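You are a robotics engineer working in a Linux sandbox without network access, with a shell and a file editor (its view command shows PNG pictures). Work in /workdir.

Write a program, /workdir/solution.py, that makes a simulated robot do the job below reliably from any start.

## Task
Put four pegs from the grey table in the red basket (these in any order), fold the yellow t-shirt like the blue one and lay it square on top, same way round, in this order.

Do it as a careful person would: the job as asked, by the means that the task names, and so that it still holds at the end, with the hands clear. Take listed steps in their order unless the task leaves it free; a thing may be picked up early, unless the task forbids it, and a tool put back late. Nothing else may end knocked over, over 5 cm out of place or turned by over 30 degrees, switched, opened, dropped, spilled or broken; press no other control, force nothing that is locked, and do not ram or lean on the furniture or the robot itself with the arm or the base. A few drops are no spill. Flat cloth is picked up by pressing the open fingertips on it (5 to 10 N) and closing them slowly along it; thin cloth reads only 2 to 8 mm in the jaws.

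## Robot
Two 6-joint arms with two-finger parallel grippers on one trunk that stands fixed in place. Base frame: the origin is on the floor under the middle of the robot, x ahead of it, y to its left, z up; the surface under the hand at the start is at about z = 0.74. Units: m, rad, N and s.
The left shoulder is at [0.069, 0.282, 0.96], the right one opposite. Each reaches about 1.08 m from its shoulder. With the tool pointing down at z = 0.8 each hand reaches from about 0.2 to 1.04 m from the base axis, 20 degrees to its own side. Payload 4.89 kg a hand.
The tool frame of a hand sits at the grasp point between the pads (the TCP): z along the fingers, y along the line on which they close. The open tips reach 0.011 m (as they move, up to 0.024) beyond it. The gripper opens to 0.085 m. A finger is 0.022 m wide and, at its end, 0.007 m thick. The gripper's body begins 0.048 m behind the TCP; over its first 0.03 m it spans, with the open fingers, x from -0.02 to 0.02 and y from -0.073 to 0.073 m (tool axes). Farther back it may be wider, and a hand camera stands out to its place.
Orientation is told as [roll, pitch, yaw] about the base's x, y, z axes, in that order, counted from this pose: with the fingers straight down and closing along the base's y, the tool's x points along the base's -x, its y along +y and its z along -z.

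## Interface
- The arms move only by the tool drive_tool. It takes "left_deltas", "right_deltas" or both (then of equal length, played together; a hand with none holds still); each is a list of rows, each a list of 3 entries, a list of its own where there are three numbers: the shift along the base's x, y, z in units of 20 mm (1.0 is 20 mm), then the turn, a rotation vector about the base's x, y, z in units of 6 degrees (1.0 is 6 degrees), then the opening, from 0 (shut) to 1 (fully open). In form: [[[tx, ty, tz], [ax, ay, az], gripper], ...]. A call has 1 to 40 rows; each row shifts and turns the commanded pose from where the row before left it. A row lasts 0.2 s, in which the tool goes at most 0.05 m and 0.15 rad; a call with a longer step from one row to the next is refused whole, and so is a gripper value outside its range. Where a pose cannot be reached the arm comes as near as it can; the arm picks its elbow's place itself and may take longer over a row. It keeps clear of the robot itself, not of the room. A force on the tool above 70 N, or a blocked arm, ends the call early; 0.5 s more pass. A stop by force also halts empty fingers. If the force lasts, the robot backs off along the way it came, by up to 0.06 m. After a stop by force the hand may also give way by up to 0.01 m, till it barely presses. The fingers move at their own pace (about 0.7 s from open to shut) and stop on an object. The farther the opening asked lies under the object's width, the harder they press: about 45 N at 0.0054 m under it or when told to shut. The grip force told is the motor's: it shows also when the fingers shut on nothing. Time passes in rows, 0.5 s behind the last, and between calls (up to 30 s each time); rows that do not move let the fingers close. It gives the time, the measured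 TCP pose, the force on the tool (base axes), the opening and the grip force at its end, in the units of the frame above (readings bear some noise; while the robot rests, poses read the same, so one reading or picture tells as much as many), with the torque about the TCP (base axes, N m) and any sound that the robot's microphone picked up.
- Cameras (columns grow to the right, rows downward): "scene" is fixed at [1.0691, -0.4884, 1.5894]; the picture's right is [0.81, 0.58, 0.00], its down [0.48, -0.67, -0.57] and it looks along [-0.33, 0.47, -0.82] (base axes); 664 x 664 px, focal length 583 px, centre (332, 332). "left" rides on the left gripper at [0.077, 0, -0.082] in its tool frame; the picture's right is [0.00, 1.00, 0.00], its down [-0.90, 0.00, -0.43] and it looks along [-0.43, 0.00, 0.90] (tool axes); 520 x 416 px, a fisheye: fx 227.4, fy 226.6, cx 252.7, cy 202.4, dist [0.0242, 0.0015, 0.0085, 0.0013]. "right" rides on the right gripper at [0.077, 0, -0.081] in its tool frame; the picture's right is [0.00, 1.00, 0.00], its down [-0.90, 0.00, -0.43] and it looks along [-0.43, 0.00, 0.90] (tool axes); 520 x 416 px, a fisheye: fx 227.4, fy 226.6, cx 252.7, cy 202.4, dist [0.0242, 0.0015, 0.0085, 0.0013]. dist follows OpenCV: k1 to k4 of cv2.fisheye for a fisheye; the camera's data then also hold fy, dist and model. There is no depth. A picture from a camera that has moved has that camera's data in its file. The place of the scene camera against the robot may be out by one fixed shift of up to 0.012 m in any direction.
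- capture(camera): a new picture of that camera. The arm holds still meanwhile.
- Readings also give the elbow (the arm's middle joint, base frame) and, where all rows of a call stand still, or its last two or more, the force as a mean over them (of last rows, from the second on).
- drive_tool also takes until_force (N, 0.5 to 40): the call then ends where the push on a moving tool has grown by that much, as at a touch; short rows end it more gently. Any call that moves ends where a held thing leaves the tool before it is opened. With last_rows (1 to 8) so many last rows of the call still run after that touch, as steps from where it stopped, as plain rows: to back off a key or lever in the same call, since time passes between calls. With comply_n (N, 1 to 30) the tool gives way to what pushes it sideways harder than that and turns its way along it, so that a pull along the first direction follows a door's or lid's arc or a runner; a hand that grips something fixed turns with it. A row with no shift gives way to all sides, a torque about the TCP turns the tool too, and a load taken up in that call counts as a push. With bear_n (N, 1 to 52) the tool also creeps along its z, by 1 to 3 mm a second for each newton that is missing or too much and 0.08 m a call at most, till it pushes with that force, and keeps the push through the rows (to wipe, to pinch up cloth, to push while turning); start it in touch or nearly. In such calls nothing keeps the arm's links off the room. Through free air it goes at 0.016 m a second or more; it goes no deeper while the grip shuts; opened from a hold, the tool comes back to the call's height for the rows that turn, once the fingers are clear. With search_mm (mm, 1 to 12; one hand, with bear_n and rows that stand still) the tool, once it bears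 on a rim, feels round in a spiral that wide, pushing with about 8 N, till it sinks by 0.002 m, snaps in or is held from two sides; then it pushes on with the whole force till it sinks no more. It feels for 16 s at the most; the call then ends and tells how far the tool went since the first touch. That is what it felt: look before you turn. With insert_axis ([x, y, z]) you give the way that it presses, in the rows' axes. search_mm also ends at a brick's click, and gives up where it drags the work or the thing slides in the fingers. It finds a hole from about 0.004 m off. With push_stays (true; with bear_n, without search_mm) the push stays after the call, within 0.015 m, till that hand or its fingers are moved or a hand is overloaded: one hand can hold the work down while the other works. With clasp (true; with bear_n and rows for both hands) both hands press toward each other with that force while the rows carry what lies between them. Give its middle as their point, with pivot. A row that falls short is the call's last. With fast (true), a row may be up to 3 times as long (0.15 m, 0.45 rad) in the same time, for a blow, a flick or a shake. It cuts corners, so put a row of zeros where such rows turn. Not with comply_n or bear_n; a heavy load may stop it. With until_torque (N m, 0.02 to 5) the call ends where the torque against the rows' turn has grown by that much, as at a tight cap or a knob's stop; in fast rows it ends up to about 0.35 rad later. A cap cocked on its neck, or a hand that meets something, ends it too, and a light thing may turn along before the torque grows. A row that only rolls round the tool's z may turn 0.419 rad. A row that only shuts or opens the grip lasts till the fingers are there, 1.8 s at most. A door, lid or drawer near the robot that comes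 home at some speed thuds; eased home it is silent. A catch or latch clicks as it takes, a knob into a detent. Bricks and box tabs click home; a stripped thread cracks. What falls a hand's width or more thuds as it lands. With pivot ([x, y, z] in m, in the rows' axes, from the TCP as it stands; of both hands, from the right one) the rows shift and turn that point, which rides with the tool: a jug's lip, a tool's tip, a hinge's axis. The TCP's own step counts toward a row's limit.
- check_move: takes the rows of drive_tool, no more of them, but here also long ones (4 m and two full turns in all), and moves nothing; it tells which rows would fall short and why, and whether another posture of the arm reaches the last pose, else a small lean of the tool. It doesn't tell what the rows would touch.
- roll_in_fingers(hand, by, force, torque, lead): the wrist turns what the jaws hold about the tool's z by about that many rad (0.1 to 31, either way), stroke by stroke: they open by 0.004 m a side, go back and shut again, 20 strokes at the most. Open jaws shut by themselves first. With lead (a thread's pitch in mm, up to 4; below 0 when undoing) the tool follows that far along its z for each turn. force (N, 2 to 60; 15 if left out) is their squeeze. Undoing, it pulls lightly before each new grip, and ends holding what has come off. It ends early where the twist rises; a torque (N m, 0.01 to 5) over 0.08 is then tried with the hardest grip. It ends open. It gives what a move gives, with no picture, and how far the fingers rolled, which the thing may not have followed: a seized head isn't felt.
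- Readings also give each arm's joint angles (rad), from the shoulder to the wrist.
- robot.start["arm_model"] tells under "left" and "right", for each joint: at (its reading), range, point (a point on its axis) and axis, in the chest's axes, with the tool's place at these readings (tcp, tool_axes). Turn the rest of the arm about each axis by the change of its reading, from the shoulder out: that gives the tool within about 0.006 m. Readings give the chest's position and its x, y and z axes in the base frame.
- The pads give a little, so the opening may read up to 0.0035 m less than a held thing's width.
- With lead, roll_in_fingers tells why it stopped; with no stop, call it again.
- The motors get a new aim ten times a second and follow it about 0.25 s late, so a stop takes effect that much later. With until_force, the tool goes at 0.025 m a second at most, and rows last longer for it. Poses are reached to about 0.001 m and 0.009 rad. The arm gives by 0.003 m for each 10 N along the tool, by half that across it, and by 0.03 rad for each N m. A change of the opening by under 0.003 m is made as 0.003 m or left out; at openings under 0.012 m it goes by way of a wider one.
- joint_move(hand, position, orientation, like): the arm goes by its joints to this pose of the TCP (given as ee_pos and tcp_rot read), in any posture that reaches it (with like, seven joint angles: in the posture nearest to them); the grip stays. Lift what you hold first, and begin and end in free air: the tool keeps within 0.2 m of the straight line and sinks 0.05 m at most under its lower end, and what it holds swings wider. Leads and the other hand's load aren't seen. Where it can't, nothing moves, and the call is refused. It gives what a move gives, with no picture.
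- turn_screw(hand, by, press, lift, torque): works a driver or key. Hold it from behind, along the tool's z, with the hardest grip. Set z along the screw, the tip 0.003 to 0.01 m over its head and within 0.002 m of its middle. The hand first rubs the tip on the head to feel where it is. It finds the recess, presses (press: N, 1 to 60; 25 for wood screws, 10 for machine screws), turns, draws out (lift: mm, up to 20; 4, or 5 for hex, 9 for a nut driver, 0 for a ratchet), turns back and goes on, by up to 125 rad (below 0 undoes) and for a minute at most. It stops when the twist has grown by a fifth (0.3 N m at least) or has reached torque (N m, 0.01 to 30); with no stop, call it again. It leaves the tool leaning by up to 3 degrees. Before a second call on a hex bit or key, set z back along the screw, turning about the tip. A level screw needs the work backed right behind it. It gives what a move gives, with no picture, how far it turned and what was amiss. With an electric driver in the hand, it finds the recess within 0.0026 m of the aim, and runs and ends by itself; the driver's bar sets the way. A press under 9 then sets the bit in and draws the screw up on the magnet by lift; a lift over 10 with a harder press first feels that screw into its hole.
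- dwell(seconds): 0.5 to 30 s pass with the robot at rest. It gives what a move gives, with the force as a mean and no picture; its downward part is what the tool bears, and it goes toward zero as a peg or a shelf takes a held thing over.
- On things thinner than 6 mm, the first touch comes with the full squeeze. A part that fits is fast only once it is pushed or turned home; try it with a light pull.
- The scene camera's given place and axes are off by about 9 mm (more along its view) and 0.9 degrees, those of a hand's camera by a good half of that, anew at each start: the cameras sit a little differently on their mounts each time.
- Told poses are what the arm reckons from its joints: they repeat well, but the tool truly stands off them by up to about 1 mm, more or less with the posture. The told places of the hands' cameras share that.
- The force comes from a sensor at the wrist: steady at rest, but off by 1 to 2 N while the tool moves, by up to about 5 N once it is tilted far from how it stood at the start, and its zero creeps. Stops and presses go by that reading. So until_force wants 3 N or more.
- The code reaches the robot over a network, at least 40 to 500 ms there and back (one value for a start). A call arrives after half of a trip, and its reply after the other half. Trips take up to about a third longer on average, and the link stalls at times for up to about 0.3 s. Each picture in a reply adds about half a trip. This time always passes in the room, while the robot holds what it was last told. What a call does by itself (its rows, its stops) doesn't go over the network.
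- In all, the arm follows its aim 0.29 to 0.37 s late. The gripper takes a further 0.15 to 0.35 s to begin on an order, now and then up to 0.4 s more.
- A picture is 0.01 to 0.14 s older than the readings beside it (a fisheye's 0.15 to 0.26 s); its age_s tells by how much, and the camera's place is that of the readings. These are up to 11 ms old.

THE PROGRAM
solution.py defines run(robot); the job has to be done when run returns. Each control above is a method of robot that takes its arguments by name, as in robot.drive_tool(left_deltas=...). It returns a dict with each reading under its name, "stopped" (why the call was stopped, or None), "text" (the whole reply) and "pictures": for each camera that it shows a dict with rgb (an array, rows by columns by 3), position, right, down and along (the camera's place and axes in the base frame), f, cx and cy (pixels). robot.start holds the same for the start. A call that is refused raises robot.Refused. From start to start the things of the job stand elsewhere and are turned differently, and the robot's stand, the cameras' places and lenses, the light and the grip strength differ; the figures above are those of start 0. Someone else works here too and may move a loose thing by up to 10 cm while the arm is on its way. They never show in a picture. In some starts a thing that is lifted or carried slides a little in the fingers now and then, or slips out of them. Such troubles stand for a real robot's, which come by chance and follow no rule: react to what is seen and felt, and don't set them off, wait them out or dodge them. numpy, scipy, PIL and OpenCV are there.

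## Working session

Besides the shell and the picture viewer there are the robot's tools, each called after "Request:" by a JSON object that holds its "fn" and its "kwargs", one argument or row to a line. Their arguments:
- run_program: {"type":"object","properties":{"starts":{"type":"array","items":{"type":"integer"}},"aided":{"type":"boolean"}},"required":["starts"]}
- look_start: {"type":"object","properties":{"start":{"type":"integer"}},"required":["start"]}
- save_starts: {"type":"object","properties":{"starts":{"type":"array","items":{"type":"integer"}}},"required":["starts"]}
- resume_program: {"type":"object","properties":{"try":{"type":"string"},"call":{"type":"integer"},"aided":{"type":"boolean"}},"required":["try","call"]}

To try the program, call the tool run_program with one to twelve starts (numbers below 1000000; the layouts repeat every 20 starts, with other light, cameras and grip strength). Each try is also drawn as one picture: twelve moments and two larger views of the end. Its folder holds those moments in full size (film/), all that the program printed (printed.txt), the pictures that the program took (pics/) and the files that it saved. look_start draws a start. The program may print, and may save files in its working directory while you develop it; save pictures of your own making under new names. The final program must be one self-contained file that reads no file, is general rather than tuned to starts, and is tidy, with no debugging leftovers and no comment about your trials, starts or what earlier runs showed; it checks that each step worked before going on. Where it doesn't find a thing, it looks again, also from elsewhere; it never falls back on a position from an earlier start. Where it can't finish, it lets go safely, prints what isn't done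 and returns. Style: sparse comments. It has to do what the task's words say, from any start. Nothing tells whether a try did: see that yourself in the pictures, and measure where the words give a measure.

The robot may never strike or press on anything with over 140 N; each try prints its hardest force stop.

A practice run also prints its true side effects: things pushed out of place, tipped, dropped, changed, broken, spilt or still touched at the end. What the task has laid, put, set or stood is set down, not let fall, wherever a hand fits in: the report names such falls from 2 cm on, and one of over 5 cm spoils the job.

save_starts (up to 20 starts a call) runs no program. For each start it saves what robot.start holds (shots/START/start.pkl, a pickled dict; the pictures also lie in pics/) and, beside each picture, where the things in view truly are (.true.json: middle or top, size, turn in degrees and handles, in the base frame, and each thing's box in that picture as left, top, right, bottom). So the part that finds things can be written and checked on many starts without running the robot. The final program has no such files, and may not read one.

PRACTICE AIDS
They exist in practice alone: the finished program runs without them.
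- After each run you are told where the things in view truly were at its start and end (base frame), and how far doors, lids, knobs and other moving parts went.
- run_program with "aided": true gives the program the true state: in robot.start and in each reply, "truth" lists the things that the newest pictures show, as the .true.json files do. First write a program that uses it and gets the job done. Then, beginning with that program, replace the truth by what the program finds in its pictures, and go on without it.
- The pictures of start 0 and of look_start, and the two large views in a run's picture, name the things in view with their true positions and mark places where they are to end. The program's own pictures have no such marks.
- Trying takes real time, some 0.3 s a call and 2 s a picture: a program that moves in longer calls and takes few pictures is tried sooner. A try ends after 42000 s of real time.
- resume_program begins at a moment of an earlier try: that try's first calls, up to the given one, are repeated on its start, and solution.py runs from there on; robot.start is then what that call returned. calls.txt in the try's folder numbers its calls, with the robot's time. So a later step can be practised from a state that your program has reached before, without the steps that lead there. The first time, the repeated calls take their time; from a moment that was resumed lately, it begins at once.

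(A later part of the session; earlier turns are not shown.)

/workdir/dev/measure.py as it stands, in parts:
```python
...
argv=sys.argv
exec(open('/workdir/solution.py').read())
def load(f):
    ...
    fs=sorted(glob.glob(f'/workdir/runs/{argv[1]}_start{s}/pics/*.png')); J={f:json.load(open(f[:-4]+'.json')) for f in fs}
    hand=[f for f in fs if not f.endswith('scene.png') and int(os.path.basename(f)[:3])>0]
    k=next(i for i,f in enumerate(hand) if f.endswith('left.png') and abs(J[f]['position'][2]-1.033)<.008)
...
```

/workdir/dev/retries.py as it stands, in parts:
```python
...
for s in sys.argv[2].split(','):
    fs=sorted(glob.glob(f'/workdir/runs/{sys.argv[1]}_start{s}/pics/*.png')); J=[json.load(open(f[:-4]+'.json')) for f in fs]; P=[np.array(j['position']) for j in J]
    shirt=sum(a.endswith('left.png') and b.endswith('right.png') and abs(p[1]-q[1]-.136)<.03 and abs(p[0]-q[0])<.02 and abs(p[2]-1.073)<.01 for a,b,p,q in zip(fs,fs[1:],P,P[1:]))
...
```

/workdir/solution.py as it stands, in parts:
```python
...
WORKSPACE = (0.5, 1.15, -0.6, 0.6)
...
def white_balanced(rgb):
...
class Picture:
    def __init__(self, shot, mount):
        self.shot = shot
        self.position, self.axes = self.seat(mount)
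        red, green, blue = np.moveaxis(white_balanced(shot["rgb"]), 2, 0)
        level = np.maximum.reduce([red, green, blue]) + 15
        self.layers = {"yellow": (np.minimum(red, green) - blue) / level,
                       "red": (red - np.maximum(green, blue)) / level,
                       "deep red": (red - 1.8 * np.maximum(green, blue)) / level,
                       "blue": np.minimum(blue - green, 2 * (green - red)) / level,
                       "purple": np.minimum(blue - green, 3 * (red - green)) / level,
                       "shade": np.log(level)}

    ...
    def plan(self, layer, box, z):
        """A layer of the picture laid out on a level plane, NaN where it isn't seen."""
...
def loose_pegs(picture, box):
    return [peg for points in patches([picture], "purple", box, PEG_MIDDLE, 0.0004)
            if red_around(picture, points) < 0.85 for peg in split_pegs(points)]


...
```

View /workdir/pics/a.png

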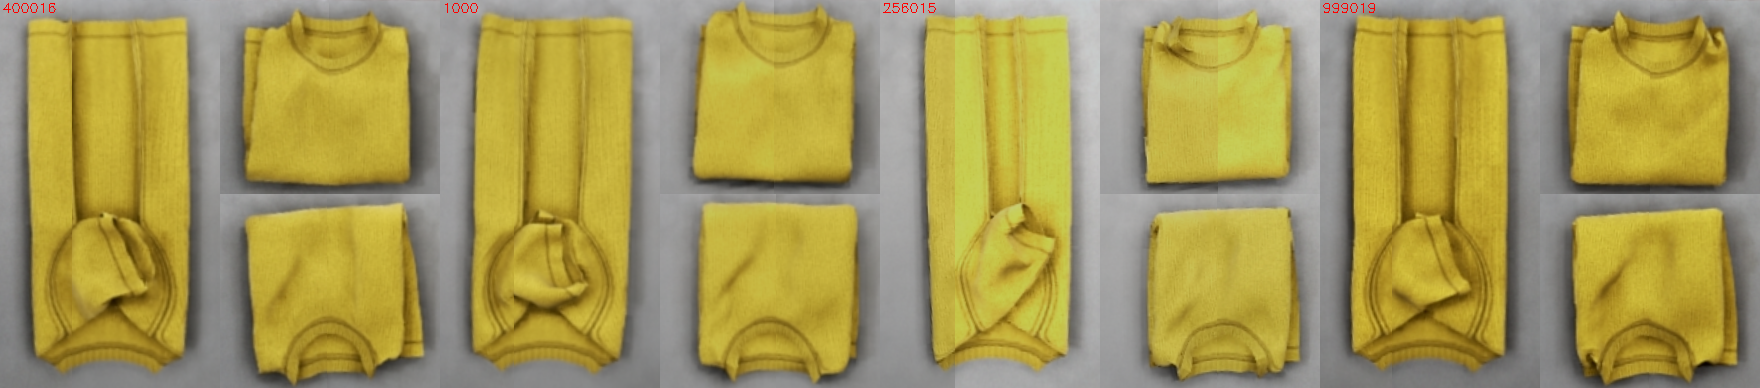

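```bash
cd /workdir && cat > /tmp/c9.py <<'EOF'
import sys,glob,os,json
exec(open('/workdir/solution.py').read())
def load(f):
    p=json.load(open(f[:-4]+'.json')); p['rgb']=cv2.imread(f)[...,::-1].copy()
    for k in('position','right','down','along'): p[k]=np.array(p[k])
    return p
d='/workdir/runs/014_start1009'; T=[]
for f in sorted(glob.glob(d+'/pics/*.png')):
    n=int(os.path.basename(f)[:3]); p=load(f)
    if n>150: break
    if f.endswith('scene.png'): print(n,'scene'); continue
    q=loose_pegs(Picture(p,np.zeros(6)),WORKSPACE)
    print(n,f[-9:-4].strip('_0123456789'),np.round(p['position'],2),[(np.round(x.origin,3).tolist(),round(x.heading),round(x.size[0],3)) for x in q])
    if p['position'][2]<1.0: im=cv2.resize(p['rgb'],(390,312)); cv2.putText(im,str(n),(2,14),0,.5,(0,255,0)); T.append(im)
while len(T)%4: T.append(T[0]*0)
cv2.imwrite('/workdir/pics/a.png',np.vstack([np.hstack(T[i:i+4]) for i in range(0,len(T),4)])[...,::-1])
EOF
python3 /tmp/c9.py | sed 's/np.float64//g' | cut -c1-190
```

```text
0 left [0.46 0.15 1.06] []
0 right [ 0.59 -0.39  1.06] [([0.766, 0.173], 4, (0.0)), ([0.767, 0.15], -1, (0.0))]
0 scene
2 scene
4 left [0.68 0.28 1.07] [([0.888, -0.296], 53, (0.059)), ([0.777, 0.163], -7, (0.081))]
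7 left [0.75 0.18 1.03] [([0.919, 0.222], 30, (0.085)), ([0.771, 0.172], -10, (0.082))]
8 right [ 0.75 -0.29  1.03] [([0.9, -0.308], 44, (0.085)), ([0.912, -0.437], -37, (0.074))]
10 left [0.66 0.08 1.1 ] [([0.875, -0.316], 62, (0.065)), ([0.776, 0.163], -10, (0.083)), ([0.886, -0.434], -61, (0.055))]
11 right [ 0.66 -0.2   1.1 ] [([0.771, 0.174], -13, (0.0)), ([0.768, 0.155], -7, (0.0)), ([0.867, -0.327], 83, (0.044))]
14 left [0.77 0.02 1.05] [([0.786, 0.168], -11, (0.083))]
15 right [ 0.77 -0.13  1.05] [([0.887, -0.3], 37, (0.078))]
18 scene
20 left [0.68 0.28 1.07] [([0.885, -0.293], 69, (0.055)), ([0.777, 0.163], -7, (0.081))]
22 left [0.72 0.27 1.07] [([0.898, -0.29], 52, (0.046)), ([0.777, 0.164], -8, (0.08)), ([0.903, 0.204], 50, (0.041))]
25 left [0.72 0.32 1.07] [([0.776, 0.163], -4, (0.08)), ([0.904, 0.206], 43, (0.043))]
27 left [0.72 0.22 1.07] [([0.89, -0.314], 48, (0.0)), ([0.876, -0.301], 46, (0.0)), ([0.777, 0.163], -10, (0.081)), ([0.901, 0.203], 54, (0.042))]
30 scene
32 left [0.68 0.28 1.07] [([0.891, -0.295], 51, (0.057)), ([0.777, 0.163], -7, (0.081))]
41 left [0.7  0.13 0.97] [([0.775, 0.164], -10, (0.084))]
51 left [0.72 0.35 0.92] [([0.934, 0.245], -3, (0.049))]
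59 scene
61 left [0.68 0.28 1.07] [([0.887, -0.297], 52, (0.059))]
70 right [ 0.8  -0.43  0.93] [([0.915, -0.446], -38, (0.087)), ([0.896, -0.312], 44, (0.09))]
74 right [ 0.78 -0.42  0.93] [([0.914, -0.446], -38, (0.089)), ([0.895, -0.312], 45, (0.091))]
83 right [0.64 0.05 1.05] [([0.915, 0.224], 41, (0.0)), ([0.927, 0.212], 36, (0.0)), ([0.875, 0.258], 38, (0.139))]
91 scene
93 left [0.68 0.28 1.07] [([0.716, 0.13], 38, (0.081))]
102 left [0.66 0.09 0.97] [([0.724, 0.129], 39, (0.084))]
111 left [0.72 0.35 0.92] []
118 scene
120 left [0.68 0.28 1.07] []
121 right [ 0.68 -0.28  1.07] [([0.887, 0.198], 86, (0.042))]
130 left [0.9  0.28 0.98] [([0.919, 0.225], 30, (0.082))]
133 left [0.86 0.18 0.97] [([0.93, 0.214], 30, (0.083))]
141 left [0.72 0.35 0.92] []
149 scene
```

View /workdir/pics/a.png

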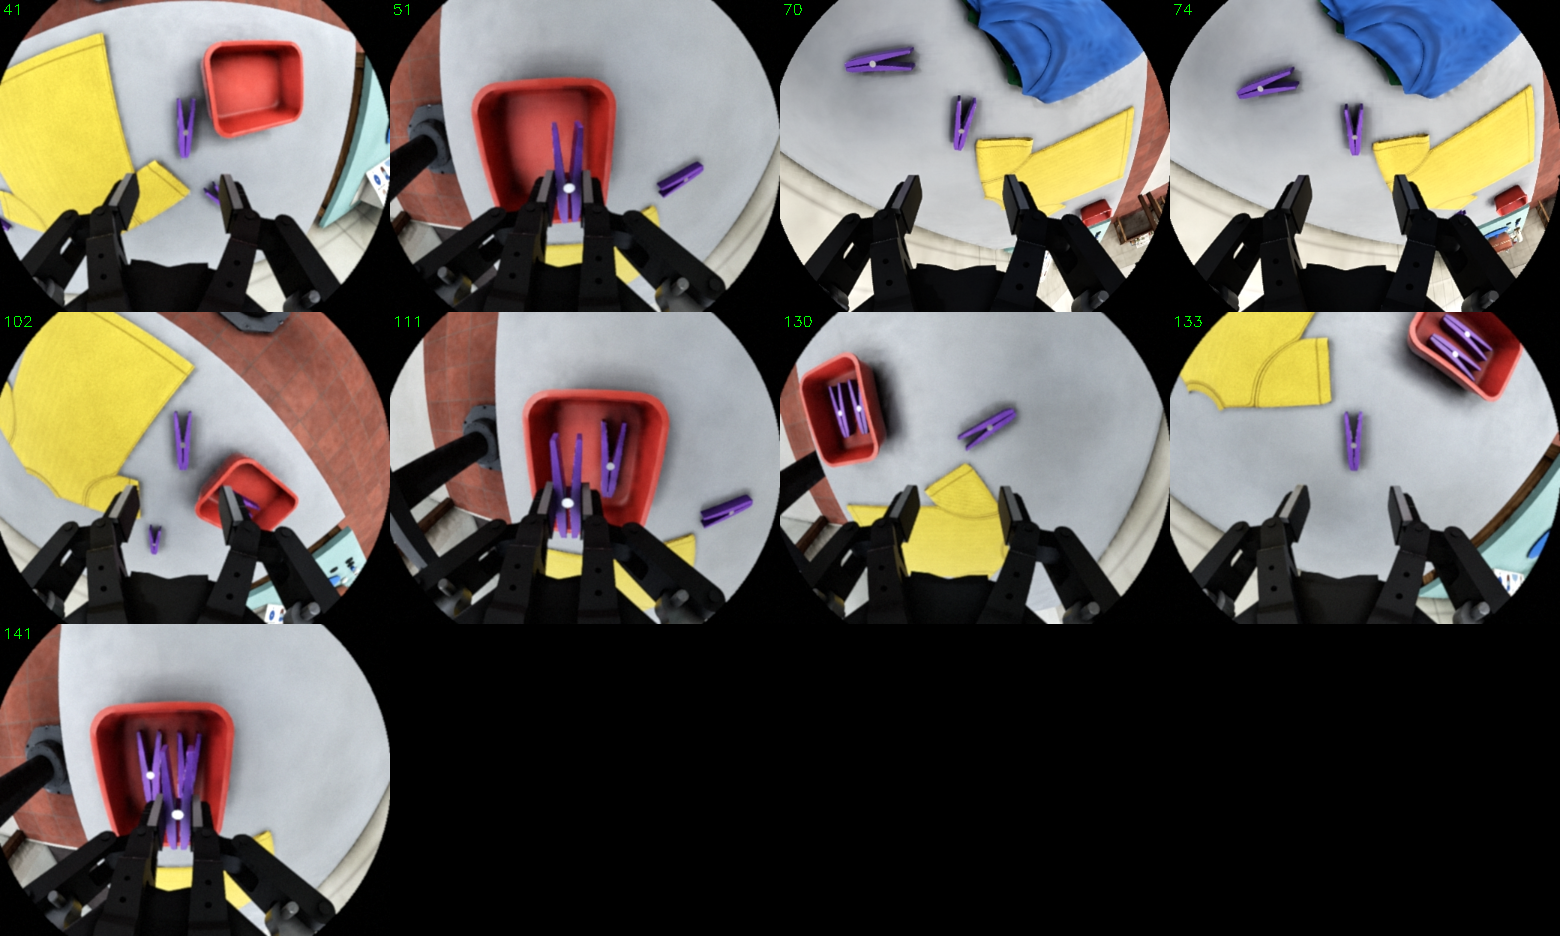

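```bash
cd /workdir && cmp solution.py runs/015_start999019/solution.py && cmp solution.py runs/014_start1000/solution.py && echo "same file as run"; grep -nE "open\(|note\(|vary\(|#dev|truth|import (os|sys|pickle|json)" solution.py; grep -n "#" solution.py | grep -v -- "-----" | cut -c1-170; python3 - <<'EOF'
import sys,glob,json
exec(open('/workdir/solution.py').read())
f=[f for f in sorted(glob.glob('/workdir/runs/015_start400016/pics/*right.png'))][-1]
p=json.load(open(f[:-4]+'.json')); p['rgb']=cv2.imread(f)[...,::-1].copy()
for k in('position','right','down','along'): p[k]=np.array(p[k])
P=Picture(p,np.zeros(6)); rgb=white_balanced(p['rgb']); P.layers.update(r=rgb[...,0],g=rgb[...,1],b=rgb[...,2])
im=np.clip(np.nan_to_num(np.dstack([P.plan(c,(.70,.8201,-.34,-.2501),.793) for c in'bgr'])),0,255).astype(np.uint8); im=cv2.resize(im,None,fx=5,fy=5,interpolation=cv2.INTER_CUBIC)
for k in range(0,90,10): cv2.line(im,(5*k,0),(5*k,im.shape[0]),(255,0,0),1); cv2.putText(im,str(k),(5*k+2,12),0,.4,(255,0,0))
cv2.imwrite('/workdir/pics/a.png',im)
EOF
```

```text
same file as run
16:CLEAR = TABLE + 0.12  # finger ends at this height pass over everything on the table
152:            hidden = (angle > 1.02) | (y * scale > 0.11)  # rim of the lens, own fingers
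384:PEG_PLACES = (0.016, -0.016, 0.012, -0.012)  # across the basket, two layers of two
606:# Where the outer finger comes down, the bearing from the cloth out to it, the hand's yaw and lean,
607:# its opening, its outward lean when open and when shut, and whether the outer finger scoops under.
610:# Released cloth unrolls past the fingers, so it is let go this far short of where it belongs.
612:CUFF_SHORT = {1: 0.022, -1: 0.014}  # by side: the second sleeve comes to lie on the first
614:COLLAR_ASIDE = 0.006  # the upper half settles toward the side that was folded last
700:            return Frame(pile.origin, pile.heading, pile.size, z + 0.009)  # its rounded rim shows lower than its top
912:    splay, grips = {"left": 25, "right": 11}, {}  # the hands lean apart
```

View /workdir/pics/a.png

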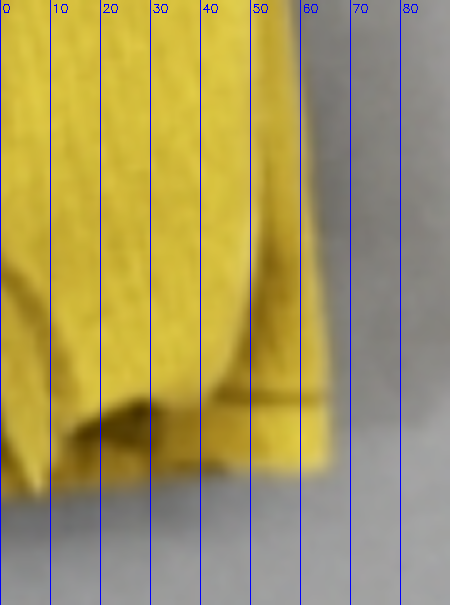

